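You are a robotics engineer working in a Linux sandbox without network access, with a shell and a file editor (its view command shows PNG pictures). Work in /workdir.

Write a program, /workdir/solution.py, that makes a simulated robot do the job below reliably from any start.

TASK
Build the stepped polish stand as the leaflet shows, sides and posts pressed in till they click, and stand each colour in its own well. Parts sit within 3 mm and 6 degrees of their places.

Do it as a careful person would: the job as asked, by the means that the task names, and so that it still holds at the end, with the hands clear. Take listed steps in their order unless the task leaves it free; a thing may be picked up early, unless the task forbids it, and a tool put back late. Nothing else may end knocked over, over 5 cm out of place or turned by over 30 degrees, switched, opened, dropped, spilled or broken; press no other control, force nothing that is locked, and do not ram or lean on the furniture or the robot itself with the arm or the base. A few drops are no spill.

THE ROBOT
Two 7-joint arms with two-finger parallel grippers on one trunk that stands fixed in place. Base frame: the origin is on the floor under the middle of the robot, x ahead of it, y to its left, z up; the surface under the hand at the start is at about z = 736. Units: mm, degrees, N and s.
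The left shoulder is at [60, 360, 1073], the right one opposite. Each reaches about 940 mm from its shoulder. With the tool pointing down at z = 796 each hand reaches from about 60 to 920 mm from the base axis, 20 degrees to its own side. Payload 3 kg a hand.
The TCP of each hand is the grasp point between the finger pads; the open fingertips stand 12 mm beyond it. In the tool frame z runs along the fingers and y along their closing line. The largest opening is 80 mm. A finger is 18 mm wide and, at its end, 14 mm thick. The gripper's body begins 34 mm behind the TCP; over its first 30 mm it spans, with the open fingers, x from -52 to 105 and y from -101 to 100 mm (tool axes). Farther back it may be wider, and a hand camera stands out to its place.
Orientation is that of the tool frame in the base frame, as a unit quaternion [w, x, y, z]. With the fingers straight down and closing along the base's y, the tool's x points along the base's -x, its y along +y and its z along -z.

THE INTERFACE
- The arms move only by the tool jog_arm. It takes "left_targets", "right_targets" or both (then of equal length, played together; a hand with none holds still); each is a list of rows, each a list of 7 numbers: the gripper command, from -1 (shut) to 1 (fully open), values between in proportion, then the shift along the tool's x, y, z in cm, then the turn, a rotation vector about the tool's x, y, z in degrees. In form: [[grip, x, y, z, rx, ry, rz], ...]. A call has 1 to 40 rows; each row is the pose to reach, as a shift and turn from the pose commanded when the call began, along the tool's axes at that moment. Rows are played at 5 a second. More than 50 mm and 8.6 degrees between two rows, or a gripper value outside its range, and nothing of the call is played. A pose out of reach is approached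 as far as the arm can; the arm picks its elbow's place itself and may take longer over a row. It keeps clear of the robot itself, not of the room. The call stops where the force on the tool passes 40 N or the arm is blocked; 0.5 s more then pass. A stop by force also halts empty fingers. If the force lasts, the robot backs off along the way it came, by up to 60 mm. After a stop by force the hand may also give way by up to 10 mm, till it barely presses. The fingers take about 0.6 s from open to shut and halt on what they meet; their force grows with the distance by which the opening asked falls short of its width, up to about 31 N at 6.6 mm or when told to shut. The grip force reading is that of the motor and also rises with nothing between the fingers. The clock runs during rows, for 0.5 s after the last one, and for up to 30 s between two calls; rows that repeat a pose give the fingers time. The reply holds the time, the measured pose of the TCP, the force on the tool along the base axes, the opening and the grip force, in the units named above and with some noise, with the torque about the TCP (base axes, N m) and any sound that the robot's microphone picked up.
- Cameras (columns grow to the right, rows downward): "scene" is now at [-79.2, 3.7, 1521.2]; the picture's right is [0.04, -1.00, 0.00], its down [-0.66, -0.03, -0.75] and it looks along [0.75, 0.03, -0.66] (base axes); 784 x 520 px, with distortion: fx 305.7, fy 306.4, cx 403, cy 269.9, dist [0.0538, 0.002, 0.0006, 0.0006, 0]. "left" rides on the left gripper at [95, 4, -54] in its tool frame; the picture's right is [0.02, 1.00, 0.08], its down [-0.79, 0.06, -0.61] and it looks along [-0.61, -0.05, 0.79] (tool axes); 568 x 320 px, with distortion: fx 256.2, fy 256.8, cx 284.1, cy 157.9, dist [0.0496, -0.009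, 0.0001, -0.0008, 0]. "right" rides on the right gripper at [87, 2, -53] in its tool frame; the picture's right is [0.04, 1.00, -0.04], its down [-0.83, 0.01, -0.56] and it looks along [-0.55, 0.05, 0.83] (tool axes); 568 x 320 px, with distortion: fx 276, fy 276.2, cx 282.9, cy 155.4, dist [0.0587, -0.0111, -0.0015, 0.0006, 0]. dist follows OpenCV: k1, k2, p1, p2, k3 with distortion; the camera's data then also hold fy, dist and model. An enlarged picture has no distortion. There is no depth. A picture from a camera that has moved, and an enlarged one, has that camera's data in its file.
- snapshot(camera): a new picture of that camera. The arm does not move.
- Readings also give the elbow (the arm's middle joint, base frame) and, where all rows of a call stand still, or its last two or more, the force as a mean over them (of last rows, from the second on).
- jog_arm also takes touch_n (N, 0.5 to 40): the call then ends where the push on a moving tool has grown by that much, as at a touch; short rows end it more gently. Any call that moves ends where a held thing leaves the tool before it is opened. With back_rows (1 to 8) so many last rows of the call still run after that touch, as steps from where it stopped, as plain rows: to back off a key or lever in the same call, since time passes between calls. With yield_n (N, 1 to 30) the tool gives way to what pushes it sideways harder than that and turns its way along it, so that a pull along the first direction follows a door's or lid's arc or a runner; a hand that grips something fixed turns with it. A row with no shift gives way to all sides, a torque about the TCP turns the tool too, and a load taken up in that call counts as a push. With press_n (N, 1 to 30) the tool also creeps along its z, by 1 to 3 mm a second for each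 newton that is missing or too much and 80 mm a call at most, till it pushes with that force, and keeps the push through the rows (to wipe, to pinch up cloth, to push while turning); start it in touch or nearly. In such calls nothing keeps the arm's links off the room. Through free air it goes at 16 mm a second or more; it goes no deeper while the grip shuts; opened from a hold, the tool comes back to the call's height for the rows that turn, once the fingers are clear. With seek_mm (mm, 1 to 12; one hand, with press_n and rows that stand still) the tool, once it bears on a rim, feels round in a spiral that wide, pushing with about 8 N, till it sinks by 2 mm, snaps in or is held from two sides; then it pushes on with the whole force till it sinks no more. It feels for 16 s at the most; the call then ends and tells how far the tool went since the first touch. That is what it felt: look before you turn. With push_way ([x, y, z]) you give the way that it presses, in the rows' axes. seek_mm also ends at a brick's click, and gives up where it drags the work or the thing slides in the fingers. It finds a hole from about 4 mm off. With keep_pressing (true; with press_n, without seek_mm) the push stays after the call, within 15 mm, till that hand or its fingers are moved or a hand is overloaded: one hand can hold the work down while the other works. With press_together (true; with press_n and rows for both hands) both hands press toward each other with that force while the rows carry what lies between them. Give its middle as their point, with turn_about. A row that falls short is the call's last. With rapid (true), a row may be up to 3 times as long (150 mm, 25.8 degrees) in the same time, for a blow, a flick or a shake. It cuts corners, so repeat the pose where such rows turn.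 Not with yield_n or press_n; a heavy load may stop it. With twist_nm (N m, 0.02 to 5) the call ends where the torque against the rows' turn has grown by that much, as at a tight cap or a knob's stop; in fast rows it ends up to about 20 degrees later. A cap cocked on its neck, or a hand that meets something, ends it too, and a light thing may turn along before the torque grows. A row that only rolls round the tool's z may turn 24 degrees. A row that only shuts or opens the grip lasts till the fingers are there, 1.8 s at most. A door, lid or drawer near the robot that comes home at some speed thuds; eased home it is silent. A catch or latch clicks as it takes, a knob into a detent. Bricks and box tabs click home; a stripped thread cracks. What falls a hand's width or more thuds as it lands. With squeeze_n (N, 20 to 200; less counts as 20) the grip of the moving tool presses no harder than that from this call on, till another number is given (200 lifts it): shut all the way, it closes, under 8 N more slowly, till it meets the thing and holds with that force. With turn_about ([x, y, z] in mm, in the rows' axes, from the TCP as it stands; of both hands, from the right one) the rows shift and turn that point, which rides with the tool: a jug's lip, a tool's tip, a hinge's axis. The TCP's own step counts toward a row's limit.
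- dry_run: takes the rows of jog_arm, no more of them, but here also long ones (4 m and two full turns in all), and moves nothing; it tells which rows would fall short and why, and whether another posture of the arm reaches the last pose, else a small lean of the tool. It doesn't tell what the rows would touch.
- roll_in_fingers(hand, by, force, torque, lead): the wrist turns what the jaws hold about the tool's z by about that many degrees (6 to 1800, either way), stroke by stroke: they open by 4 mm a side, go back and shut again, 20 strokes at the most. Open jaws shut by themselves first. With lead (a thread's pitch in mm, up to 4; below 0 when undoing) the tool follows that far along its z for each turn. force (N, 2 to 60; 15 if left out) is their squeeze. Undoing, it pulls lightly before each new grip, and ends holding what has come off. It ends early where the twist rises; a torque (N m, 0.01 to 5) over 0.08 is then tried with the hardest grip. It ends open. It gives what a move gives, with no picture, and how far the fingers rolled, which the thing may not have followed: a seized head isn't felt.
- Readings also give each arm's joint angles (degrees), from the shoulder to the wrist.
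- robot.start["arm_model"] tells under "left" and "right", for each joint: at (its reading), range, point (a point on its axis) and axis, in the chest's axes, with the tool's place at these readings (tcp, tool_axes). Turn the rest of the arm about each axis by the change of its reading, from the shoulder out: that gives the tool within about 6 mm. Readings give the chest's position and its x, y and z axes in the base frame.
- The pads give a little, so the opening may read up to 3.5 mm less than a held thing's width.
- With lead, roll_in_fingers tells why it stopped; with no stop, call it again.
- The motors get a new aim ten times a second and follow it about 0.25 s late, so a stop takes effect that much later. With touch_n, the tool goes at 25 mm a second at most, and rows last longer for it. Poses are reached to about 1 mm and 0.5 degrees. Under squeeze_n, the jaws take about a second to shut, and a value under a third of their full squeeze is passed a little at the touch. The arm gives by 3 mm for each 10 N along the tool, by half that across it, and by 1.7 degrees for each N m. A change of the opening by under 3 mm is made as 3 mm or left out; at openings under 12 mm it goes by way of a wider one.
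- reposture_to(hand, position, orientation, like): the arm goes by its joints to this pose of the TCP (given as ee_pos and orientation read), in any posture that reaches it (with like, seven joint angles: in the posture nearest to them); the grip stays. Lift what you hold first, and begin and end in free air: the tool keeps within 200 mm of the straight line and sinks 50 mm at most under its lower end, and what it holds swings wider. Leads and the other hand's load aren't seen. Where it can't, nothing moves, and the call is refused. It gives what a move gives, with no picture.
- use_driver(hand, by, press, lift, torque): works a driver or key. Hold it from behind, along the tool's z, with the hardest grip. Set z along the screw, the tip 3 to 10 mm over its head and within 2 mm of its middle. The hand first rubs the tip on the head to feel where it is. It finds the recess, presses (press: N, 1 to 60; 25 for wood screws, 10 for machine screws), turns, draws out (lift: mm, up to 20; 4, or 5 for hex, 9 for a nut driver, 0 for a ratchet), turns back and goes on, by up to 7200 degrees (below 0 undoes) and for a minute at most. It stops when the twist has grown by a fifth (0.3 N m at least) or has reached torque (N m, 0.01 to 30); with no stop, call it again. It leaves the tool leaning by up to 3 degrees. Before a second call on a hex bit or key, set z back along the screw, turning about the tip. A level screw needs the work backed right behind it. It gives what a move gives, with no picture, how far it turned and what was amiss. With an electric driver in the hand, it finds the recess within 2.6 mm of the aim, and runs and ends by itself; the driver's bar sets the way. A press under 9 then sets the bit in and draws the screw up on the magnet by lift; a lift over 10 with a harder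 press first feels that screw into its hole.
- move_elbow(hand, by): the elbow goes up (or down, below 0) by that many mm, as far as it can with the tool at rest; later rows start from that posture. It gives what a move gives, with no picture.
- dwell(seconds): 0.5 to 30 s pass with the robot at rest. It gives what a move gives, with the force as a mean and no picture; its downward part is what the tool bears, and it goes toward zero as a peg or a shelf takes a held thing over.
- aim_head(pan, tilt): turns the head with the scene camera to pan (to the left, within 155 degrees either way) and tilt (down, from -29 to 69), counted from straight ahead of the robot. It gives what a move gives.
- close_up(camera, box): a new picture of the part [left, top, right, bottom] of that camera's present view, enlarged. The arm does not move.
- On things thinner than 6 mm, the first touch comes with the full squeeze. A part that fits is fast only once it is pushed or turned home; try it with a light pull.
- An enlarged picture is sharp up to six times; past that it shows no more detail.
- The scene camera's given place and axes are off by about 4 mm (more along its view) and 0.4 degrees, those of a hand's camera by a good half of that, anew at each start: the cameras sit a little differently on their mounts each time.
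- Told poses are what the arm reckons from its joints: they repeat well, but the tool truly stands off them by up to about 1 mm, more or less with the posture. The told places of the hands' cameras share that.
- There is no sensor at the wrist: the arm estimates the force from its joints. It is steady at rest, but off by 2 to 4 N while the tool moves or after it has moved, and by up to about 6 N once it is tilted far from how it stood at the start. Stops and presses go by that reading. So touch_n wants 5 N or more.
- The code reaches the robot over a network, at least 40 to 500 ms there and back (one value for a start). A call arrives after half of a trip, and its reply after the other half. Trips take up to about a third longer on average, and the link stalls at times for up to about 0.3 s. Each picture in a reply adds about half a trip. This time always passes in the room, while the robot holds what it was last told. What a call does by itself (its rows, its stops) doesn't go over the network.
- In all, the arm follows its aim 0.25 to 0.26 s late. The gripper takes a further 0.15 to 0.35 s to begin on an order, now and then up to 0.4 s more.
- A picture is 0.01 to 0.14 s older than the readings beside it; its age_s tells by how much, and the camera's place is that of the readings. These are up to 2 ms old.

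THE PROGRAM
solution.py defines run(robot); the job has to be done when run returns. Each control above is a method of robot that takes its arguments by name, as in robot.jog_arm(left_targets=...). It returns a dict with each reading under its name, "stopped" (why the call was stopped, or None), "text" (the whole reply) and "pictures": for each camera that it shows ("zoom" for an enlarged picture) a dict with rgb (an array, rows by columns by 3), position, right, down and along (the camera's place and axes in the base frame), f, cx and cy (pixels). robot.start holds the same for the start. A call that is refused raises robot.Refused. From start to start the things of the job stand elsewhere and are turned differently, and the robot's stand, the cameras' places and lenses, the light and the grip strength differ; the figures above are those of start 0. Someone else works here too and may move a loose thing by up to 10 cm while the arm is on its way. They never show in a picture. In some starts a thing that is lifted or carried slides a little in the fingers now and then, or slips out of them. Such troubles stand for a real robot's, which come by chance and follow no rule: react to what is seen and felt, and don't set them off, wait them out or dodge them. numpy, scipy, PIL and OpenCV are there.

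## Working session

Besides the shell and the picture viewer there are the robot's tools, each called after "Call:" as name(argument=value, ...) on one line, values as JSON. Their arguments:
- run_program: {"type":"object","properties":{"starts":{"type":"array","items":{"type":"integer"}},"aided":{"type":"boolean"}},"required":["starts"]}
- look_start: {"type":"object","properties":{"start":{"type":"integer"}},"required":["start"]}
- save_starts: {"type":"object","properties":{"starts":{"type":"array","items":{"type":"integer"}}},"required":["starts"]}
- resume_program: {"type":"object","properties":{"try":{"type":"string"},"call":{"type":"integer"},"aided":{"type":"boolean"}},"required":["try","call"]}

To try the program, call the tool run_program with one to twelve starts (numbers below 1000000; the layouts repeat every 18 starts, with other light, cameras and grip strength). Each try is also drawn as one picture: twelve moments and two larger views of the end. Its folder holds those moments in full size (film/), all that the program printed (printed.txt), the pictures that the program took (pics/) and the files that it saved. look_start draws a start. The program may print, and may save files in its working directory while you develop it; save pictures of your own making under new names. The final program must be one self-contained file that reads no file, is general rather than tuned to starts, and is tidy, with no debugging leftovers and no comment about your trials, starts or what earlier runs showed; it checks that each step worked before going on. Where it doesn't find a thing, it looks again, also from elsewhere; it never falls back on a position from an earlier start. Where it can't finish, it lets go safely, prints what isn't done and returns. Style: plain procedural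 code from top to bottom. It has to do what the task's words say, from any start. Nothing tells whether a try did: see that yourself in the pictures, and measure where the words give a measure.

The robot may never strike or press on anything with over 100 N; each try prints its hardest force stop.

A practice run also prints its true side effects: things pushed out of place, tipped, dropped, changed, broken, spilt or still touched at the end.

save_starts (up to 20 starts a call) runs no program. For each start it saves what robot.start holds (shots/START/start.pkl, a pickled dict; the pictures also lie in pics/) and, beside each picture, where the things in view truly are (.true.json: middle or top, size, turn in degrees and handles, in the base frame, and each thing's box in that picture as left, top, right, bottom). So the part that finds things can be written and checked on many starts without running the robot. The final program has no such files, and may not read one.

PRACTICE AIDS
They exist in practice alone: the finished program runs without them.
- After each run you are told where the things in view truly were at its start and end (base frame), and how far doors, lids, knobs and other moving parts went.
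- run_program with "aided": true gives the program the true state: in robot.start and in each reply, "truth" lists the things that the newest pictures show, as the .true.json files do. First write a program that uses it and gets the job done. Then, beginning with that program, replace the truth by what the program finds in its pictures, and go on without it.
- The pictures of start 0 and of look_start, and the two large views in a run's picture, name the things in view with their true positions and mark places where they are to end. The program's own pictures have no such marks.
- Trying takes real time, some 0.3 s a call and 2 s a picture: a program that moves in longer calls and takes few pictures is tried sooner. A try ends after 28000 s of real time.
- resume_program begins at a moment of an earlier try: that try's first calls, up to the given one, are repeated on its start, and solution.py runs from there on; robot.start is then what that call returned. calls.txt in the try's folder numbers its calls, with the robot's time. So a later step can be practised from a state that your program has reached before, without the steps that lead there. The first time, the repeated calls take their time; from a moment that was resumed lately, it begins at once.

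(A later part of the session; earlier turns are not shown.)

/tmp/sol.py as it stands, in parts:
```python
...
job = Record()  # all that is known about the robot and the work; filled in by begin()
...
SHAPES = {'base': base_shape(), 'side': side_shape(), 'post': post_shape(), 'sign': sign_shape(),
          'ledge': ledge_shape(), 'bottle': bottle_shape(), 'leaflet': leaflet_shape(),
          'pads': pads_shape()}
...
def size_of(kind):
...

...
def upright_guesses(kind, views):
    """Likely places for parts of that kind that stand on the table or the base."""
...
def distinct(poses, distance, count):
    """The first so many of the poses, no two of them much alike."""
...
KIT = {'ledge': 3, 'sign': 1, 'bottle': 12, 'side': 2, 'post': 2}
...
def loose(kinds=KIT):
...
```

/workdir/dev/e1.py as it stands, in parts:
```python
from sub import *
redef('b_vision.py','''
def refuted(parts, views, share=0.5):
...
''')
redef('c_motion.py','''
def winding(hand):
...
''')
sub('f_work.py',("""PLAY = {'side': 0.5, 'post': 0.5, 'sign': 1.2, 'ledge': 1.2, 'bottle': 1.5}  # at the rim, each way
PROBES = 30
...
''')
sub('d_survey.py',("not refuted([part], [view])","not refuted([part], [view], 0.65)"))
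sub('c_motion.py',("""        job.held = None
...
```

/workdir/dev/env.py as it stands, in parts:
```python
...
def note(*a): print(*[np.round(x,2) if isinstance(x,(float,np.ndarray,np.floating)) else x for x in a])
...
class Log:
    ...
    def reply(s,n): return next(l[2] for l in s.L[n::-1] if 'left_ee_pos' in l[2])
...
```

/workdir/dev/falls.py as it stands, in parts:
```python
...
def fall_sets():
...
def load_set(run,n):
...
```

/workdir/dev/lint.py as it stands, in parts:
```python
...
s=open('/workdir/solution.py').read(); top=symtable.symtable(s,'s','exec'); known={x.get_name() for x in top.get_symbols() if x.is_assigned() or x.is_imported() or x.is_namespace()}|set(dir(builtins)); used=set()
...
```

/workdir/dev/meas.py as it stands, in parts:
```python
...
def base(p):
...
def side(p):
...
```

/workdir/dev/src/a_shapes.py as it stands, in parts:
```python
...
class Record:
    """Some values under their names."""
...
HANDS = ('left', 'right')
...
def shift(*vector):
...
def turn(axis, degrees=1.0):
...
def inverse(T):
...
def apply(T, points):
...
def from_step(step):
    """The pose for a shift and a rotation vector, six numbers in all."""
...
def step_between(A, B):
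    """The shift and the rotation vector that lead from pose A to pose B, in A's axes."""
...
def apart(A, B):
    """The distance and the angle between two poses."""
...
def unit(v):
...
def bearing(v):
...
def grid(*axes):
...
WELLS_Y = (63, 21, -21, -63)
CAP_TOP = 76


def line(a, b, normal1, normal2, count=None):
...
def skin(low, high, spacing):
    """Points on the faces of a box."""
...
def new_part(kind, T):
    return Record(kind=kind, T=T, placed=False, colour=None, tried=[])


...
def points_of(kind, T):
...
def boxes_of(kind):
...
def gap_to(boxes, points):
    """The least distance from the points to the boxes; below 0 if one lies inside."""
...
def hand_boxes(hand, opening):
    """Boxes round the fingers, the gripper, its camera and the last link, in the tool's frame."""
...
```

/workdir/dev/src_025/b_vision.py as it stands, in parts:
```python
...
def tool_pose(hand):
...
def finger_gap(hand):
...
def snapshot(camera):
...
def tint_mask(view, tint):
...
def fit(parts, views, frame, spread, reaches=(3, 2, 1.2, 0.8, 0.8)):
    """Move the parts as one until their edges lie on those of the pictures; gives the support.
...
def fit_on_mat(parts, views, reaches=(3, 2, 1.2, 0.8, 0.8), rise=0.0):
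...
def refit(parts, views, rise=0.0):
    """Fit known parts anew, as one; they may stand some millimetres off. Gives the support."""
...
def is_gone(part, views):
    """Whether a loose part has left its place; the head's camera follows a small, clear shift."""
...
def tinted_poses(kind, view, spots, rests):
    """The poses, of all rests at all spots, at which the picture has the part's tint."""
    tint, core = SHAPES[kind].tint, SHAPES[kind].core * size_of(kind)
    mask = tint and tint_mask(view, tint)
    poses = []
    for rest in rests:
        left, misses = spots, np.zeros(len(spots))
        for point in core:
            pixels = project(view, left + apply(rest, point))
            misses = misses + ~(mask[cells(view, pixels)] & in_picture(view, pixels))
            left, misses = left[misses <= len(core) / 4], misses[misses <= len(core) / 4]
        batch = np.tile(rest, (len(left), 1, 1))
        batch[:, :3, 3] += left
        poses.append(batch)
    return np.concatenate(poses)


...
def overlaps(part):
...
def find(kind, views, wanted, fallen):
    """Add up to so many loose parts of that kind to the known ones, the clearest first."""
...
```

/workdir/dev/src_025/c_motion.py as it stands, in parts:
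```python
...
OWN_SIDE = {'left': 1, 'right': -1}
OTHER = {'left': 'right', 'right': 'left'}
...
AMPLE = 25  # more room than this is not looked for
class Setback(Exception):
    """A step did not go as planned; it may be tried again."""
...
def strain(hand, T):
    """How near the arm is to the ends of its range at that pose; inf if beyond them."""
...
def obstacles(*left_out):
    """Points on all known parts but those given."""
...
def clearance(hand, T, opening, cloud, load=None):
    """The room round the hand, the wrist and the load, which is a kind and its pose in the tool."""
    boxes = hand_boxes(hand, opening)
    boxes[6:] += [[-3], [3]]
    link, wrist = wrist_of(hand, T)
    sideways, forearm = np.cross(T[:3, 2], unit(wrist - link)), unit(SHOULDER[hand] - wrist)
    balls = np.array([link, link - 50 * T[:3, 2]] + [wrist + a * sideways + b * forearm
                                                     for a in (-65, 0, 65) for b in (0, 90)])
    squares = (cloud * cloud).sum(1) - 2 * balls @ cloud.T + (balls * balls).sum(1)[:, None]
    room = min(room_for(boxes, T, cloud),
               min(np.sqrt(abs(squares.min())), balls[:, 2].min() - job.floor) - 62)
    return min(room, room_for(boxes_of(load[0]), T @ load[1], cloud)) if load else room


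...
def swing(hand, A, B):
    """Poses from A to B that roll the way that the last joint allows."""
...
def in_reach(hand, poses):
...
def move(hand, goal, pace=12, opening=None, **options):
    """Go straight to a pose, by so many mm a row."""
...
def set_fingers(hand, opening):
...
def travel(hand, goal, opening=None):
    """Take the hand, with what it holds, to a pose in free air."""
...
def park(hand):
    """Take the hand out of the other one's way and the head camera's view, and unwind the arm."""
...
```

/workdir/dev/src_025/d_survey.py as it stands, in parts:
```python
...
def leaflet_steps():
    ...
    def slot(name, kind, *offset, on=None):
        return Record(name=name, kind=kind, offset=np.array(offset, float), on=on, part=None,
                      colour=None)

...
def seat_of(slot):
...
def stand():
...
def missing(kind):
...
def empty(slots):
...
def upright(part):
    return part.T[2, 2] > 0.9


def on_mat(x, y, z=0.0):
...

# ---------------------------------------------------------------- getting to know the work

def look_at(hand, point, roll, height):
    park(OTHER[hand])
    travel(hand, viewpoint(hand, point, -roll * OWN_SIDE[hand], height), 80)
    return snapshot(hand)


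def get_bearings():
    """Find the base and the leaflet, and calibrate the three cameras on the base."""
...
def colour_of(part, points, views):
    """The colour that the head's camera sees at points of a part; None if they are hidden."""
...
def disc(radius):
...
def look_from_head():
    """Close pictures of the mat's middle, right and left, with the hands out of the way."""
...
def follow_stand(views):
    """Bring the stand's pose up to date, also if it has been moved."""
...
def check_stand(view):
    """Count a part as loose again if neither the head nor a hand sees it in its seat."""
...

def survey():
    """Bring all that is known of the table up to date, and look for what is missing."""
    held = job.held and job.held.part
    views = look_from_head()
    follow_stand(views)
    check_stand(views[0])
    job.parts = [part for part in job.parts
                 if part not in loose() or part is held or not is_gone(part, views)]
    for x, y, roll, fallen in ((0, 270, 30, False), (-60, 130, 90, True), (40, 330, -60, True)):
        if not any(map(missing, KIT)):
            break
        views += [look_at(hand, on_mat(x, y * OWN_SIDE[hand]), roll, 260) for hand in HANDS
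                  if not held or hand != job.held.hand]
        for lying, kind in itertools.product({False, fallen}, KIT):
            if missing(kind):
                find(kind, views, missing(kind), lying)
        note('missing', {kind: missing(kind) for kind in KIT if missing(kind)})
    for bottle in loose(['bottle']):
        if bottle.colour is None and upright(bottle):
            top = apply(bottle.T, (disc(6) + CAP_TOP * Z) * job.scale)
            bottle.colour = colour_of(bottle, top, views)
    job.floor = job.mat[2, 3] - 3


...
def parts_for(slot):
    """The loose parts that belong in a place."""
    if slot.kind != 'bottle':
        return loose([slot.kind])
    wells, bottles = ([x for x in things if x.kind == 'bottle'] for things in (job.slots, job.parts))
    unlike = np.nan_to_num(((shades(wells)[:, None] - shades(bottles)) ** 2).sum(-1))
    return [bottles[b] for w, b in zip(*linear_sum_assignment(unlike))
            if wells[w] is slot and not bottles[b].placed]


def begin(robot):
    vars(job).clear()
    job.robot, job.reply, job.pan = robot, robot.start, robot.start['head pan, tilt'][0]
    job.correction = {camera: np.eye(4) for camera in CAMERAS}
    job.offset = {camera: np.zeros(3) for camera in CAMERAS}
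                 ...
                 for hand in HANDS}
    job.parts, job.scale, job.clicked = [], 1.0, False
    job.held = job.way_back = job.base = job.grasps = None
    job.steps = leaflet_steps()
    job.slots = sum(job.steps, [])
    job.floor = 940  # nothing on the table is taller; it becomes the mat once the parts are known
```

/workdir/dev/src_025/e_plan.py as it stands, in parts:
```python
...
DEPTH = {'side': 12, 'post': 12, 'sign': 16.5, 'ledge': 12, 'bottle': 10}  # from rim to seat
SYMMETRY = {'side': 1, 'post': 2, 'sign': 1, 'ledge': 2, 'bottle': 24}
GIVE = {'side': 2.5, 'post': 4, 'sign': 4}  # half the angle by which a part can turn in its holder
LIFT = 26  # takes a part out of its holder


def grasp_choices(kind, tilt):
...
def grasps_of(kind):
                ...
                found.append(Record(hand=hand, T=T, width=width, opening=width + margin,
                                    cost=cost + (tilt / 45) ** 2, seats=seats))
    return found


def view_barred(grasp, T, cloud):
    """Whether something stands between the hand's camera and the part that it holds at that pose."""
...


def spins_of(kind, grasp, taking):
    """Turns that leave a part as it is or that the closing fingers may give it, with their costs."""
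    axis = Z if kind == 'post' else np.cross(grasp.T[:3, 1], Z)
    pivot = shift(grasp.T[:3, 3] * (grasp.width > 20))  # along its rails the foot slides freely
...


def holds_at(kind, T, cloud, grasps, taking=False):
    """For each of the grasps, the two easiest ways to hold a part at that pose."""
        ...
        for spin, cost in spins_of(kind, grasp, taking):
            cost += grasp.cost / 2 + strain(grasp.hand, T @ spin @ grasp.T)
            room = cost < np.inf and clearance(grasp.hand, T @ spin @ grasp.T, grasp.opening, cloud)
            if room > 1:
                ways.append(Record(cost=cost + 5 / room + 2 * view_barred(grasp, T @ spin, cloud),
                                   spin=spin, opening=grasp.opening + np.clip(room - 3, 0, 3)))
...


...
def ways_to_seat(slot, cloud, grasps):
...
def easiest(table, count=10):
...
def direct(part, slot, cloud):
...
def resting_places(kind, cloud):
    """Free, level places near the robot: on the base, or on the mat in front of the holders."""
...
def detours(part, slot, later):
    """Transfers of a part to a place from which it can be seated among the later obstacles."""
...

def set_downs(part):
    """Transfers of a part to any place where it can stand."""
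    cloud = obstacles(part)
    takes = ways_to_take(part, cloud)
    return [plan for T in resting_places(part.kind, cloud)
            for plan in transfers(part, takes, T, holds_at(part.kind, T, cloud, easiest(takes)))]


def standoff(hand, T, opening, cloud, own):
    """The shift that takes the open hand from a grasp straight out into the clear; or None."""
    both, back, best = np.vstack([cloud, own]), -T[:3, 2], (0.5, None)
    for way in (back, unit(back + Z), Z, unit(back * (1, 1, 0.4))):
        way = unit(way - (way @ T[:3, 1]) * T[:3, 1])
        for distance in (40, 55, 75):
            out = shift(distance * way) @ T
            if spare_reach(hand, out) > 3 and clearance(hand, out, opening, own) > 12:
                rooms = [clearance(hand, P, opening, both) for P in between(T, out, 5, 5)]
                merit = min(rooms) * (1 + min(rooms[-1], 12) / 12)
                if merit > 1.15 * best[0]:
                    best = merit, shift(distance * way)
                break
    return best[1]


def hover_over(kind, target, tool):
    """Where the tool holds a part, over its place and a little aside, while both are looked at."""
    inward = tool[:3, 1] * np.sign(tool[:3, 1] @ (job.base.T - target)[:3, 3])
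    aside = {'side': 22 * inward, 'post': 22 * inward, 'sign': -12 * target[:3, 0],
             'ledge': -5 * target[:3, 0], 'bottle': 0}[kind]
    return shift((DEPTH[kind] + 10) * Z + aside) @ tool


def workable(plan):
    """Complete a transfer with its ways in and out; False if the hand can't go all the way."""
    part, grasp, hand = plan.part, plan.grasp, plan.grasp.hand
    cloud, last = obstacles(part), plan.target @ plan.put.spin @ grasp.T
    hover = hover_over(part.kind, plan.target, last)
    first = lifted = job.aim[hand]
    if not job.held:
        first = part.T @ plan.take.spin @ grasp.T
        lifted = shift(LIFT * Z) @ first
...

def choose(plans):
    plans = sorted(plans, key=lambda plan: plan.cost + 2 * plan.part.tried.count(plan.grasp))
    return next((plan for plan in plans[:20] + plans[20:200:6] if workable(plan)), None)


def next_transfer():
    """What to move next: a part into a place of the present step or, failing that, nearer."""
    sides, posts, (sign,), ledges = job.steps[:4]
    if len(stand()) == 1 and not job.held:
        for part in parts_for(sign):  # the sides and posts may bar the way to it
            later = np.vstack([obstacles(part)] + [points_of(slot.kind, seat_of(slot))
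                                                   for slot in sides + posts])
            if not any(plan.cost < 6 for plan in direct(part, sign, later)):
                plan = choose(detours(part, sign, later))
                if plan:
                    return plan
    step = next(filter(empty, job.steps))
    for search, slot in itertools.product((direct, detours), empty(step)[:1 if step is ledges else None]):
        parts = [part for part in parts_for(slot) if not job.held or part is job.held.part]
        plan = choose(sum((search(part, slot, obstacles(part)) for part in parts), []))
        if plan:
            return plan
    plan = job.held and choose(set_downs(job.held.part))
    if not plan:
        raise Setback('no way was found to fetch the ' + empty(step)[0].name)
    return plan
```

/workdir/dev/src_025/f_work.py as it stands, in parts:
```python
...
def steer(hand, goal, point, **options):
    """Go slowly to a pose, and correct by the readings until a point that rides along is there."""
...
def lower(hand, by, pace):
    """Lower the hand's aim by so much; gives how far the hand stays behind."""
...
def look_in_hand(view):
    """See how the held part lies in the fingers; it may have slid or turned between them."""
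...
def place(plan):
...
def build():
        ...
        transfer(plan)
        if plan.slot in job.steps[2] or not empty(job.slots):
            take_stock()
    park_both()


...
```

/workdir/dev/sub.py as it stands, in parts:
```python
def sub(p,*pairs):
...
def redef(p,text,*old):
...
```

View /tmp/m.png

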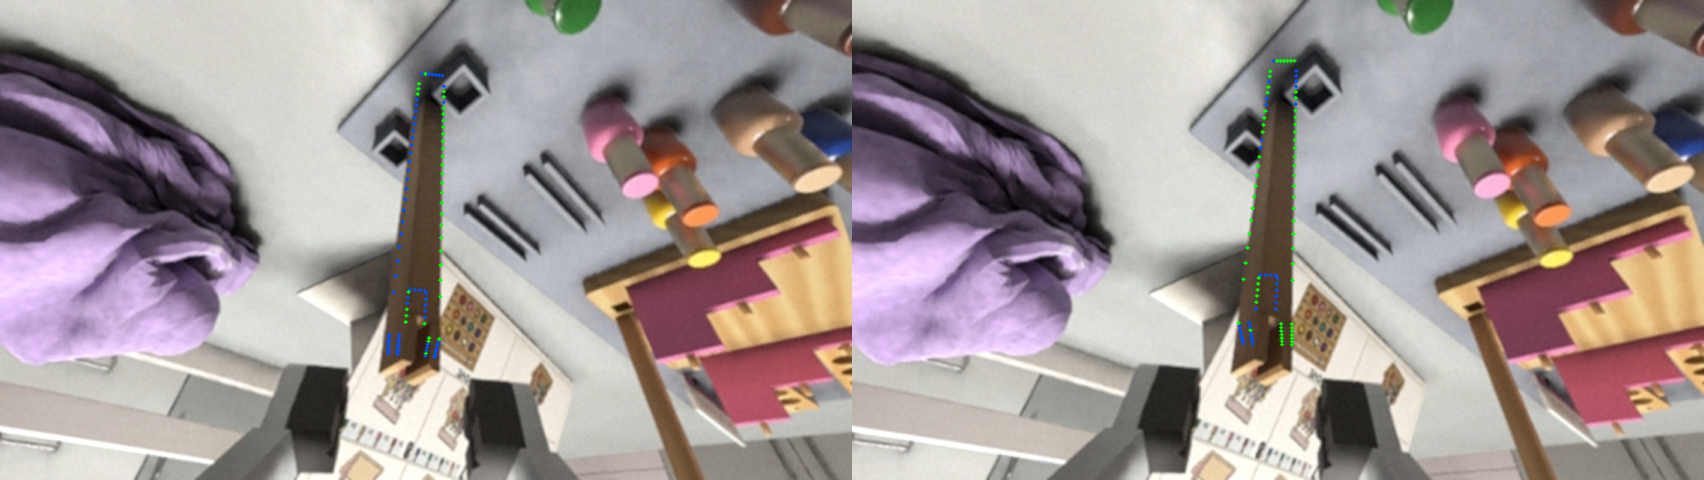

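```bash
cd /workdir/dev; cat > e2.py <<'E'
from sub import *
sub('b_vision.py',("for view in views[:5]:","for view in views[:7]:"),
("""    tint, core = SHAPES[kind].tint, SHAPES[kind].core * size_of(kind)
    mask = tint and tint_mask(view, tint)
    poses = []
""","""    tint, poses = SHAPES[kind].tint, []
    core = SHAPES[kind].core * size_of(kind) if tint != 'odd' else ()
    mask = tint and tint_mask(view, tint)
"""))
E
python3 e2.py; grep -h -B1 'pick look 0.[0-6]' ../runs/02*/printed.txt | cut -c1-120; cat > t28.py <<'E'
from falls import *
import env
env.note=lambda *a:None
for j in map(int,sys.argv[1:]):
    views,_=load_set(*fall_sets()[j]); views=[views[i] for i in (0,1,2,4,5,8,9)]; want={k:len(loose([k])) for k in KIT}; job.parts=[p for p in job.parts if p not in loose()]; out=''; t=time.time()
    for kind in KIT:
        gs=list(upright_guesses(kind,views)); sc=[]
        for k in range(want[kind]+1):
            gs=[g for g in gs if not overlaps(g)]; s=[fit_on_mat([g],views,(.8,)) for g in gs]; sc.append(max(s,default=0))
            if k<want[kind] and s: job.parts.append(gs.pop(int(np.argmax(s))))
        out+=' %s %.2f/%.2f'%(kind,min(sc[:-1],default=9),sc[-1])
    print(j,out,'%.0fs'%(time.time()-t),flush=True)
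E
export OMP_NUM_THREADS=1 OPENBLAS_NUM_THREADS=1; (python3 t28.py 0 2 4 6 3 > /tmp/a.txt 2>&1 &  python3 t28.py 8 10 12 14 7 > /tmp/b.txt 2>&1; wait); cat /tmp/a.txt /tmp/b.txt | cut -c1-180
```

```text
[356 610s]    weak post [ 743.32 -501.2   752.9 ] 28 0.29
[356 610s] pick look 0.65 [-0.08 -0.01 -1.48  0.    0.    1.35]
--
[380 650s] PLAN right post right cost 0.47 at [  0.     0.   152.97] tilt -5.0 w 15.49
[382 658s] pick look 0.67 [ 1.31 -1.5   0.12  0.    0.   -0.94]
--
[545 970s] PLAN bottle 2 of the top ledge right cost 1.62 at [ 0.    0.   67.58] tilt 30.0 w 16.07
[547 973s] pick look 0.68 [-1.85  1.31  1.48  0.    0.    0.83]
--
[220 337s] PLAN left post right cost 3.1 at [  0.     0.   149.79] tilt 40.0 w 15.17
[222 344s] pick look 0.62 [ 0.98  0.01 -1.28  0.    0.    0.43]
--
[359 578s] PLAN bottle 2 of the top ledge right cost 1.99 at [ 0.    0.   66.05] tilt -30.0 w 15.74
[361 584s] pick look 0.69 [-0.12 -0.91  0.06  0.    0.   -0.77]
--
[517 830s] PLAN bottle 1 of the bottom ledge right cost 0.72 at [ 0.    0.   66.05] tilt -20.0 w 15.74
[519 835s] pick look 0.63 [-0.6  -0.67 -0.06  0.    0.    0.05]
--
[801 1241s] PLAN bottle 4 of the bottom ledge left cost 1.84 at [ 0.    0.   66.05] tilt -20.0 w 15.74
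[803 1250s] pick look 0.47 [-0.08 -1.31 -0.08  0.    0.   -0.13]
--
[823 1276s] PLAN bottle 4 of the bottom ledge right cost 2.57 at [ 0.    0.   66.05] tilt -30.0 w 15.74
[825 1286s] pick look 0.61 [1.49 1.17 1.21 0.   0.   0.04]
--
[179 385s] PLAN right post right cost 4.21 at [  0.     0.   151.59] tilt 30.0 w 15.35
[181 392s] pick look 0.64 [-0.74  1.96  0.01  0.    0.   -0.84]
--
[413 817s] PLAN bottle 3 of the top ledge right cost 2.14 at [ 0.    0.   66.92] tilt -40.0 w 15.93
[415 822s] pick look 0.63 [ 1.97 -1.05  0.01  0.    0.   -0.15]
--
[101 251s] PLAN left post right cost 1.06 at [  0.     0.   148.59] tilt 25.0 w 15.05
[103 259s] pick look 0.41 [-7.78 -0.89  0.02 -0.    0.01  4.23]
--
[117 282s] PLAN left post right cost 1.2 at [  0.     0.   148.59] tilt 35.0 w 15.05
[119 290s] pick look 0.36 [-7.52  1.31  0.01 -0.    0.    1.  ]
--
[157 362s] PLAN right post right cost 2.02 at [  0.     0.   148.59] tilt 35.0 w 15.05
[159 367s] pick look 0.27 [0.81 0.05 0.   0.   0.   3.42]
--
[165 376s] PLAN right post right cost 1.95 at [  0.     0.   148.59] tilt 30.0 w 15.05
[167 386s] pick look 0.29 [-0.06 -0.   -0.    0.    0.    3.24]
--
[173 395s] PLAN right post right cost 2.33 at [  0.     0.   148.59] tilt 40.0 w 15.05
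[175 406s] pick look 0.55 [-8.27  6.02  0.    0.    0.   -1.9 ]
--
[181 414s] PLAN right post right cost 3.14 at [  0.     0.   148.59] tilt 25.0 w 15.05
[183 425s] pick look 0.25 [-7.19  7.21  0.01  0.    0.    3.83]
--
[71 184s] PHOTOS {'side': 1}
[91 230s] pick look 0.62 [-4.12  2.35  0.01  0.    0.    0.6 ]
--
[98 206s] after 0.88 [-0.08 -0.13  0.13 -0.15  0.07 -0.1 ] left left side
[102 222s] pick look 0.68 [0.48 0.   0.02 0.   0.   0.05]
--
[116 248s] PHOTOS {'post': 1}
[136 291s] pick look 0.55 [-0.07  8.16  0.03  0.    0.    7.07]
0  ledge 0.96/0.33 sign 0.75/0.35 bottle 0.72/0.52 side 9.00/0.36 post 0.72/0.41 78s
2  ledge 0.88/0.00 sign 0.82/0.48 bottle 0.70/0.40 side 9.00/0.35 post 0.70/0.42 80s
4  ledge 0.95/0.42 sign 0.84/0.43 bottle 0.74/0.61 side 9.00/0.36 post 0.73/0.45 76s
6  ledge 0.95/0.34 sign 0.86/0.53 bottle 0.73/0.47 side 9.00/0.40 post 0.76/0.36 74s
3  ledge 0.70/0.00 sign 9.00/0.00 bottle 0.75/0.43 side 9.00/0.35 post 0.73/0.38 74s
8  ledge 0.89/0.00 sign 0.75/0.34 bottle 0.70/0.47 side 9.00/0.76 post 0.73/0.42 80s
10  ledge 0.93/0.32 sign 9.00/0.80 bottle 0.76/0.52 side 0.90/0.78 post 0.69/0.43 88s
12  ledge 0.91/0.00 sign 0.89/0.39 bottle 0.72/0.48 side 9.00/0.34 post 0.71/0.42 80s
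14  ledge 0.94/0.35 sign 0.80/0.59 bottle 0.69/0.42 side 9.00/0.39 post 0.78/0.70 75s
7  ledge 0.92/0.43 sign 0.87/0.52 bottle 0.79/0.48 side 9.00/0.36 post 9.00/0.41 71s
```

```bash
cd /workdir/dev
cat > e2.py <<'E'
from sub import *
sub('a_shapes.py',("colour=None, tried=[])","colour=None)"),
("CAP_TOP = 76\n","CAP_TOP = 76\nSYMMETRY = {'side': 1, 'post': 2, 'sign': 1, 'ledge': 2, 'bottle': 24}  # about the upright\n"))
sub('b_vision.py',("(0.6 if fallen else 0.66)","(0.62 if fallen else 0.65)"),("< 0.66 else 0","< 0.7 else 0"),
("for rank, T in enumerate(distinct(poses, 12, 30)):","for T in distinct(poses, 12, 30):"),("        guess.rank = rank\n",""),
("np.arange(-90, 360 / SYMMETRY[kind] - 90, step)]","np.arange(0, span, step) + bearing(job.mat[:3, 0]) - 90]"),
("    rests = [turn(Z, yaw) for yaw in np.arange(0, span","    span = 180 if kind == 'sign' else 360 / SYMMETRY[kind]  # its two faces look alike\n    rests = [turn(Z, yaw) for yaw in np.arange(0, span"))
redef('c_motion.py','''
def headroom(boxes, T):
    """How high the lowest corner of boxes at that pose is over the table."""
    return T[2, 3] + (boxes * T[2, :3]).min(1).sum(1).min() - job.floor


def room_for(boxes, T, cloud):
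    """The distance from boxes at that pose to the cloud's points and to the table."""
    local = (cloud - T[:3, 3]) @ T[:3, :3]
    near = ((local > boxes[:, 0].min(0) - AMPLE) & (local < boxes[:, 1].max(0) + AMPLE)).all(1)
    return min(AMPLE, gap_to(boxes, local[near]), headroom(boxes, T))
''')
sub('c_motion.py',("    room = min(room_for(boxes, T, cloud),\n","    room = min(room_for(boxes, T, cloud), headroom(boxes[6:], T) - 6,\n"))
redef('d_survey.py','''
def survey():
    """Bring all that is known of the table up to date, and look for what is missing."""
    held = job.held and job.held.part
    views = look_from_head()
    follow_stand(views)
    check_stand(views[0])
    job.parts = [part for part in job.parts
                 if part not in loose() or part is held or not is_gone(part, views)]
    for fallen, lookouts in SEARCHES:
        if not any(map(missing, KIT)):
            break
        views += [look_at(hand, on_mat(x, y * OWN_SIDE[hand]), roll, 260) for hand in HANDS
                  if not held or hand != job.held.hand for x, y, roll in lookouts]
        for kind in filter(missing, KIT):
            find(kind, views, fallen)
        note('missing', {kind: missing(kind) for kind in KIT if missing(kind)})
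    for bottle in loose(['bottle']):
        if bottle.colour is None and upright(bottle):
            top = apply(bottle.T, (disc(6) + CAP_TOP * Z) * job.scale)
            bottle.colour = colour_of(bottle, top, views)
    job.floor, job.disturbed = job.mat[2, 3] - 9, False
''')
sub('d_survey.py',("""getting to know the work
""","""getting to know the work

# The rounds of a search: whether fallen parts are looked for, and the further looks that each
# hand takes for it, as a place on its half of the mat and the hand's roll.
SEARCHES = ((False, ((0, 270, 30), (40, 250, 125))),
            (True, ((40, 40, 100), (-130, 270, 125), (-130, 60, 70), (0, 120, -80))),
            (True, ()))

"""),("job.parts, job.scale, job.clicked = [], 1.0, False","job.parts, job.tried, job.scale, job.clicked = [], [], 1.0, False"),
("it becomes the mat once the parts are known","the table itself once the parts are known"),
("part.T[2, 2] > 0.9\n","part.T[2, 2] > 0.99\n"))
sub('e_plan.py',("SYMMETRY = {'side': 1, 'post': 2, 'sign': 1, 'ledge': 2, 'bottle': 24}\n",""),
("seats=seats))","seats=seats, pinch=False))"),
("LIFT = 26  # takes a part out of its holder\n","LIFT = 26  # takes a part out of its holder\nWITHDRAWN = shift(0, 0, -120)  # takes a hand clear of the other one\n"),
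('''    axis = Z if kind == 'post' else np.cross''','''    if taking and grasp.pinch:
        return [(np.eye(4), 0)]
    axis = Z if kind == 'post' else np.cross'''),
("def view_barred(",'''def pinch_sites(kind, T):
    """Where the fingers may close on a part at any pose: a point, the closing line, the width."""
    if kind == 'side':
        return ([((47, 0, 74), X, 47), ((-64, 0, 13), Z, 26), ((-17, 0, 28), Z, 56)]
                + [((x, 0, z), Y, 9) for x, z in ((-58, 14), (0, 14), (58, 14), (58, 74))])
    if kind == 'post':
        return [((0, 0, z), across, 16) for z in range(15, 160, 20) for across in (X, Y)]
    if kind == 'sign':
        return [((0, y, z), across, width) for y in range(-90, 91, 30)
                for z, across, width in ((27, Z, 54), (10, X, 5), (44, X, 5))]
    if kind == 'ledge':
        return [((x, y, 7), across, width) for y in (-102, -84, -42, 0, 42, 84, 102)
                for x, across, width in ((0, X, 44), (-10, Z, 14), (10, Z, 14))]
    return [((0, 0, z), unit(np.cross(Z, T[2, :3]) + 0.01 * X), 28.5) for z in (12, 25)]


def pinches(kind, T):
    """Grasps from above for a part at that pose; the fingertips stay over its underside."""
    own, up, found = points_of(kind, np.eye(4)), T[2, :3], []
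    for (point, across, width), facing, tilt in itertools.product(pinch_sites(kind, T), (1, -1),
                                                                  range(-50, 51, 10)):
        if abs(across @ up) > 0.7:
            continue
        point, width = np.array(point) * job.scale, width * job.scale
        down, pose = unit((across @ up) * across - up), shift(point)
        pose[:3, :3] = np.c_[facing * np.cross(across, down), facing * across, down]
        underside = (own[abs((own - point) @ pose[:3, 0]) < 10] @ up).min()
        pose = pose @ turn(Y, tilt)
        tips = apply(pose, grid((-9, 9), (-width / 2 - 17, width / 2 + 17), [12]))
        lift = max(0, underside + 0.7 - (tips @ up).min()) / -(down @ up)
        pose = shift(-lift * down) @ pose
        hold = ((tips - point) @ down).max() - lift  # how far the tips pass the closing line
        cost = (tilt / 40) ** 2 + np.linalg.norm(point - own.mean(0)) / 70 + 2 * np.exp(-hold)
        found += [Record(hand=hand, T=pose, width=width, opening=width + 6, cost=cost, seats=False,
                         pinch=True) for hand in HANDS
                  if hold > -1 and gap_to(hand_boxes(hand, width + 6), apply(inverse(pose), own)) > 1]
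    return found


def view_barred('''))
redef('e_plan.py','''
def ways_to_take(part, cloud, anyhow=False):
    if job.held:
        return {job.held: [Record(cost=0)]}
    grasps = job.grasps[part.kind] + (pinches(part.kind, part.T) if anyhow else [])
    return holds_at(part.kind, part.T, cloud, grasps, True)
''')
redef('e_plan.py','''
def set_downs(part):
    """Transfers of a part to any place beside the base where it can stand."""
    cloud = obstacles(part)
    takes = ways_to_take(part, cloud)
    return [plan for T in resting_places(part.kind, cloud) if not on_base(part.kind, T)
            for plan in transfers(part, takes, T, holds_at(part.kind, T, cloud, easiest(takes)))]


def clearings(part):
    """Transfers that take away one of the neighbours that bar the way to a part."""
    neighbours = [other for other in loose() if other is not part and upright(other)]
    takes = ways_to_take(part, obstacles(part, *neighbours), True)
    groups = [[other for other in neighbours
               if clearance(grasp.hand, part.T @ takes[grasp][0].spin @ grasp.T, grasp.opening,
                            points_of(other.kind, other.T)) < 5] for grasp in easiest(takes, 40)]
    return [plan for other in min(filter(None, groups), key=len, default=[])
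            for plan in set_downs(other)
            if gap_to(boxes_of(part.kind), points_of(other.kind, inverse(part.T) @ plan.target)) > 110]


def room_between(giver, taker, spin):
    """The least room between two hands at one part, while the one comes and the other goes."""
    T = inverse(spin @ taker.T) @ giver.T
    boxes, room = hand_boxes(taker.hand, taker.opening + 4), AMPLE
    for way in (0, 25, -25, 50, -50, 80, -80):
        if room > 5:
            moved = shift(0, 0, way) @ T if way > 0 else T @ shift(0, 0, way)
            room = min(room, gap_to(boxes, apply(moved, giver.points)))
    return room


def meetings(tools):
    """Poses in mid-air for a part that both tools hold, each from above and from its own side."""
    left, right = (apply(tools[hand], -207 * Z) for hand in HANDS)
    middle, leftward = (tools['left'] + tools['right'])[:3, 3] / 2, unit(left - right)
    ahead, frame = np.cross(leftward, left - middle), shift(middle)
    if np.linalg.norm(left - right) < 270 or np.linalg.norm(ahead) < 60:
        return []
    frame[:3, :3] = np.c_[unit(ahead), leftward, np.cross(unit(ahead), leftward)]
    return [shift(on_mat(-140, 0, z)) @ turn(Z, job.pan + yaw) @ turn(Y, -lean) @ inverse(frame)
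            for z in (170, 230) for yaw in (0, -30, 30) for lean in (0, 20)]


def hand_overs(part, slots=()):
    """Transfers of a part, however it lies, into a good hold of the other hand."""
    kind, cloud, pairs, found = part.kind, obstacles(part), [], []
    takes = ways_to_take(part, cloud, True)
    takers = {grasp: [Record(cost=5 + grasp.cost)] for grasp in job.grasps[kind] + pinches(kind, np.eye(4))
              if -0.3 < grasp.T[2, 0] < 0.7}
    for slot in slots:
        takers.update(ways_to_seat(slot, cloud, job.grasps[kind]))
    for giver in easiest(takes, 30):
        giver.points = np.vstack([skin(*box, 15) for box in hand_boxes(giver.hand, giver.opening + 4)])
        others = [taker for taker in easiest(takers, None) if taker.hand != giver.hand]
        for taker, yaw in itertools.product(others[:120], range(0, 360, max(90, 360 // SYMMETRY[kind]))):
            room = room_between(giver, taker, turn(Z, yaw))
            if room > 5:
                heir = Record(**dict(vars(taker), T=turn(Z, yaw) @ taker.T))
                pairs.append((takers[taker][0].cost + 12 / room, giver, heir))
    for cost, giver, heir in sorted(pairs, key=lambda pair: pair[0] + takes[pair[1]][0].cost):
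        for T in meetings({grasp.hand: grasp.T for grasp in (giver, heir)}) if len(found) < 300 else ():
            effort = sum(strain(grasp.hand, T @ grasp.T) for grasp in (giver, heir))
            if effort < 4 and all(clearance(grasp.hand, T @ grasp.T, grasp.opening, cloud,
                                            (kind, inverse(grasp.T))) > 20 for grasp in (giver, heir)):
                put = Record(cost=cost + effort, spin=np.eye(4), opening=giver.opening + 4)
                found += transfers(part, takes, T, {giver: [put]}, heir=heir)
    return found
''')
redef('e_plan.py','''
def transfers(part, takes, target, puts, slot=None, heir=None, extra=0.0):
    """The transfers of a part whose grasp suits both ends; they may fill a slot or another hand."""
    return [Record(part=part, grasp=grasp, take=take, put=put, slot=slot, heir=heir, target=target,
                   cost=take.cost + put.cost + extra)
            for grasp in takes if grasp in puts for take in takes[grasp] for put in puts[grasp]]
''')
sub('e_plan.py',("""    park(OTHER[hand])
    return in_reach(hand, sum""","""    park(OTHER[hand])
    if plan.heir:
        other, met = OTHER[hand], plan.target @ plan.heir.T
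        if not in_reach(other, swing(other, job.aim[other], met @ WITHDRAWN) + [met]):
            return False
    return in_reach(hand, sum"""),
("""            cost += grasp.cost / 2 + strain(grasp.hand, T @ spin @ grasp.T)
""","""            cost += grasp.cost / 2 + strain(grasp.hand, T @ spin @ grasp.T)
            cost += taking and sum(3 * np.exp(-abs((T @ spin @ grasp.T - tried) / (1, 1, 1, 30)).max())
                                   for tried in job.tried)
"""))
redef('e_plan.py','''
def choose(plans):
    plans = sorted(plans, key=lambda plan: plan.cost)
    return next((plan for plan in plans[:20] + plans[20:260:6] if workable(plan)), None)


def on_base(kind, T):
    return (abs(points_of(kind, inverse(job.base.T) @ T)[:, :2]) < boxes_of('base')[0, 1, :2]).all(1).any()


def options(slots):
    """Lists of transfers that help to fill one of the places, the most direct first."""
    wanted = {slot: parts_for(slot) for slot in slots}
    urgent = [part for part in loose() if on_base(part.kind, part.T)
              or part.kind == slots[0].kind == 'bottle' and part.colour is None]
    for part in [job.held.part] if job.held else urgent:
        own = [slot for slot in slots if part in wanted[slot]]
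        for search, slot in itertools.product((direct, detours), own):
            yield search(part, slot, obstacles(part))
        yield set_downs(part)
        yield hand_overs(part, own)
        yield [] if job.held else clearings(part)
    if job.held:
        return
    sides, posts, (sign,) = job.steps[:3]
    for part in parts_for(sign) if len(stand()) == 1 else ():  # sides and posts may bar the way to it
        later = np.vstack([obstacles(part)] + [points_of(s.kind, seat_of(s)) for s in sides + posts])
        if not any(plan.cost < 6 for plan in direct(part, sign, later)):
            yield detours(part, sign, later)
    for search, slot in itertools.product((direct, detours), slots):
        yield [plan for part in wanted[slot] for plan in search(part, slot, obstacles(part))]
    for part in loose():
        own = [slot for slot in slots if part in wanted[slot]]
        if own:
            yield hand_overs(part, own)
            yield clearings(part)


def next_transfer():
    """What to move next for the present step of the leaflet; the ledges go in from the bottom up."""
    slots = empty(next(filter(empty, job.steps)))
    for plans in options(slots[:1] if slots[0].kind == 'ledge' else slots):
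        plan = choose(plans)
        if plan:
            return plan
    raise Setback('no way was found to fetch the ' + slots[0].name)
''')
sub('d_survey.py',("if wells[w] is slot and not bottles[b].placed]","if wells[w] is slot and not bottles[b].placed and bottles[b].colour is not None]"))
redef('f_work.py','''
def grip(part, grasp, goal):
    """Go the last way to a grasp, and close the fingers on the part."""
    hand = grasp.hand
    if grasp.pinch and not job.held:  # feel for what the part lies on
        steer(hand, shift(2 * Z) @ goal, goal[:3, 3] + 2 * Z, touch_n=9)
        lower(hand, -0.3 - lower(hand, 4.5, 1), 3)
    else:
        steer(hand, goal, goal[:3, 3], touch_n=9)
    set_fingers(hand, 0)
    slack = step_between(goal, tool_pose(hand)) * (1, 0, 1, 0, 1, 0)  # the jaws centre the rest
    note('gap', finger_gap(hand), grasp.width, 'slack', slack, job.reply[hand + '_force'])
    if abs(finger_gap(hand) - grasp.width) > 3:
        raise Setback('the fingers did not close on the ' + part.kind)
    job.held = Record(**dict(vars(grasp), part=part, T=grasp.T @ from_step(slack), origin=part.T))


def take_hold(plan):
    part, hand = plan.part, plan.grasp.hand
    expected, hold = part.T, plan.take.spin @ plan.grasp.T
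    job.tried.append(expected @ hold)
    travel(hand, plan.way_in @ expected @ hold, plan.take.opening)
    view = snapshot(hand)
    for other in loose():
        if other is not part and apart(other.T, expected)[0] < 170 and is_gone(other, [view]):
            raise Setback('a %s is no longer where it was' % other.kind)
    score = refit([part], [view], 0.3)
    note('pick look', score, step_between(expected, part.T))
    if score < 0.55 or apart(expected, part.T)[0] > 6:
        if not part.placed:
            job.parts.remove(part)
        raise Setback('the %s does not lie as expected' % part.kind)
    job.way_back = hand, plan.way_in @ part.T @ hold, plan.take.opening
    move(hand, plan.way_in @ part.T @ hold)
    grip(part, plan.grasp, part.T @ hold)
''')
redef('f_work.py','''
def hand_over(plan):
    part, giver, heir = plan.part, job.held, plan.heir
    travel(giver.hand, plan.target @ giver.T)
    look_in_hand(snapshot(giver.hand))
    ready, opening = part.T @ heir.T @ WITHDRAWN, heir.opening + 4
    travel(heir.hand, ready, opening)
    job.way_back = heir.hand, ready, opening
    move(heir.hand, part.T @ heir.T @ shift(0, 0, -50))
    views = [snapshot(hand) for hand in HANDS]
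    before = part.T
    score = fit([part], views, part.T @ giver.T, (1, 1, 1, 1, 1, 1))
    note('meet look', score, step_between(before @ heir.T, part.T @ heir.T))
    if score < 0.45:
        raise Setback('the %s is not held as expected' % part.kind)
    giver.T = inverse(part.T) @ tool_pose(giver.hand)
    grip(part, heir, part.T @ heir.T)
    job.way_back = giver.hand, job.aim[giver.hand] @ WITHDRAWN, plan.put.opening
    back_off()
    park(giver.hand)


def back_off():
    """Draw a hand that is among the parts back into the clear."""
    if job.way_back:
        (hand, goal, opening), job.way_back = job.way_back, None
        if not job.held or job.held.hand != hand:
            set_fingers(hand, opening)
        move(hand, goal, 6)


def transfer(plan):
    g = plan.grasp
    note('PLAN', plan.slot.name if plan.slot else ('pass ' if plan.heir else 'stage ') + plan.part.kind, g.hand, 'cost', plan.cost, 'at', g.T[:3, 3], 'tilt', np.degrees(np.arcsin(np.clip(g.T[2, 0], -1, 1))), 'w', g.width, plan.heir and plan.heir.T[:3, 3])
    job.disturbed |= g.pinch
    if not job.held:
        take_hold(plan)
        move(plan.grasp.hand, shift(LIFT * Z) @ job.aim[plan.grasp.hand], 5)
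        job.way_back = None
    if plan.heir:
        hand_over(plan)
    else:
        place(plan)
''')
sub('f_work.py',("""        if plan.slot in job.steps[2] or not empty(job.slots):
""","""        if plan.slot:
            job.tried = []
        job.disturbed |= plan.grasp.pinch or plan.part.kind == 'bottle' and plan.part.colour is None
        if plan.slot in job.steps[2] or not empty(job.slots) or job.disturbed and not job.held:
"""),("    job.disturbed |= g.pinch\n",""))
E
python3 e2.py; python3 build.py debug; python3 lint.py; cat t11.py | head -50; cat t19.py | head -20
```

```text
2058 lines
unused set()
from env import *
import env
def show(p):
    g=p.grasp; first=p.part.T@p.take.spin@g.T; last=p.target@p.put.spin@g.T
    return f"{p.part.kind[:4]}{'' if p.slot else '>'}:{g.hand[0]}{p.cost:.1f}/t{np.degrees(np.arccos(-g.T[2,2])):.0f}"+('' if p.part.kind=='bottle' else f"/w{g.width:.0f}/y{g.T[1,3]:.0f}/r{spare_reach(g.hand,first):.0f},{spare_reach(g.hand,last):.0f}")
def fake_park(h): job.aim[h]=shift(SHOULDER[h]) @ turn(Z, job.pan + 10 * OWN_SIDE[h]) @ shift(490, 0, -10) @ DOWN
env.park=fake_park; env.in_reach=lambda h,P:len(P)<=40
if __name__=='__main__':
  N=int(sys.argv[1])
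  for st in sys.argv[2:]:
    vars(job).update(load(f"jobs/job{st}.pkl")); [setattr(p,"tried",[]) for p in job.parts]; job.floor=job.base.T[2,3]-3; print('==',st,round(xya(job.base.T)[3]),end=' ')
    job.steps=leaflet_steps(); job.slots=sum(job.steps,[]); job.grasps={k:grasps_of(k) for k in KIT}
    for h in HANDS: fake_park(h)
    rng=np.random.default_rng(int(st)); C=rng.uniform(20,200,(12,3))
    for x,c in zip(job.slots[8:],C): x.colour=c
    for x,c in zip(loose(['bottle']),rng.permutation(C)): x.colour=c
    t=time.time(); n=0
    while len(stand())<=N and n<30:
        n+=1
        try: p=next_transfer()
        except Setback as e: print('FAIL',e,end=''); break
        print(show(p),end=' '); p.part.T=p.target; job.aim[p.grasp.hand]=p.way_out@p.target@p.put.spin@p.grasp.T
        if p.slot: p.slot.part=p.part; p.part.placed=True
    print(f' {time.time()-t:.0f}s',flush=True)
from t11 import *
def ld(st):
    vars(job).update(load(f"jobs/job{st}.pkl")); [setattr(p,"tried",[]) for p in job.parts]; job.floor=job.base.T[2,3]-3
    job.steps=leaflet_steps(); job.slots=sum(job.steps,[]); job.grasps={k:grasps_of(k) for k in KIT}
    for h in HANDS: fake_park(h)
if __name__=='__main__':
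  for st in (6,1):
    ld(st); p=loose(['sign'])[0]; s=job.scale; cloud=obstacles(p); print(st,xya(p.T)); own=points_of('sign',np.eye(4))
    for h,y,z in (('right',-90,46),('right',-96,48),('right',-99,50),('left',0,48),('left',90,48)):
      for lean in (0,4,8,12):
        out=[]
        for tilt in range(-70,71,5):
          for yaw in (90,270):
            g=shift(0,y*s,z*s)@turn(Z,yaw)@turn(Y,180+tilt); T=p.T@turn(Y,-lean)@g
            out.append((round(spare_reach(h,T),1),tilt,yaw,round(clearance(h,T,25,cloud)),round(gap_to(hand_boxes(h,5)[6:],apply(inverse(g),own))),np.round(wrist_joints(h,T)).tolist()))
        print(h,y,z,lean,[tuple(map(lambda v: float(v) if not isinstance(v,list) else v,o)) for o in sorted([o for o in out if o[3]>1 and o[4]>2],reverse=True)[:2]])
  for st in (10,11):
   ld(st)
   for p in loose(['side','post']): print(p.kind,xya(p.T),[round(np.linalg.norm((p.T[:3,3]-SHOULDER[h])[:2])) for h in HANDS])
   for p in loose(['side']):
```

```bash
cd /workdir/dev; cat > t30.py <<'E'
from falls import *
import env
log=[]
env.note=lambda *a: log.append(' '.join(str(np.round(x,2) if not isinstance(x,str) else x.strip()) for x in a)) if 'cells' not in a[0] else 0
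for j in map(int,sys.argv[1:]):
    views,truth=load_set(*fall_sets()[j]); views=[views[i] for i in (0,1,2,4,5,8,9,3,6,7,10)]; n=len(job.parts); log.clear()
    for fallen,_ in SEARCHES:
        for kind in filter(missing,KIT): find(kind,views,fallen)
    print(j,'; '.join(log).replace('best ','').replace('aright ','')[:400],{k:missing(k) for k in KIT if missing(k)},flush=True)
    job.new=job.parts[n:]; import types; Record.__reduce__=lambda s:(types.SimpleNamespace,(),vars(s))
    pickle.dump({k:v for k,v in vars(job).items() if k!='grasps'},open(f'jobs/fall{j}.pkl','wb'))
E
export OMP_NUM_THREADS=1 OPENBLAS_NUM_THREADS=1; (python3 t30.py 0 1 2 3 4 5 6 15 > /tmp/a.txt 2>&1 &  python3 t30.py 7 8 9 10 11 12 13 14 > /tmp/b.txt 2>&1; wait); cat /tmp/a.txt /tmp/b.txt
```

```text
Still running in the background as job /tmp/bash_jobs.1000/4653c6f41cfd (pid 8025).
```

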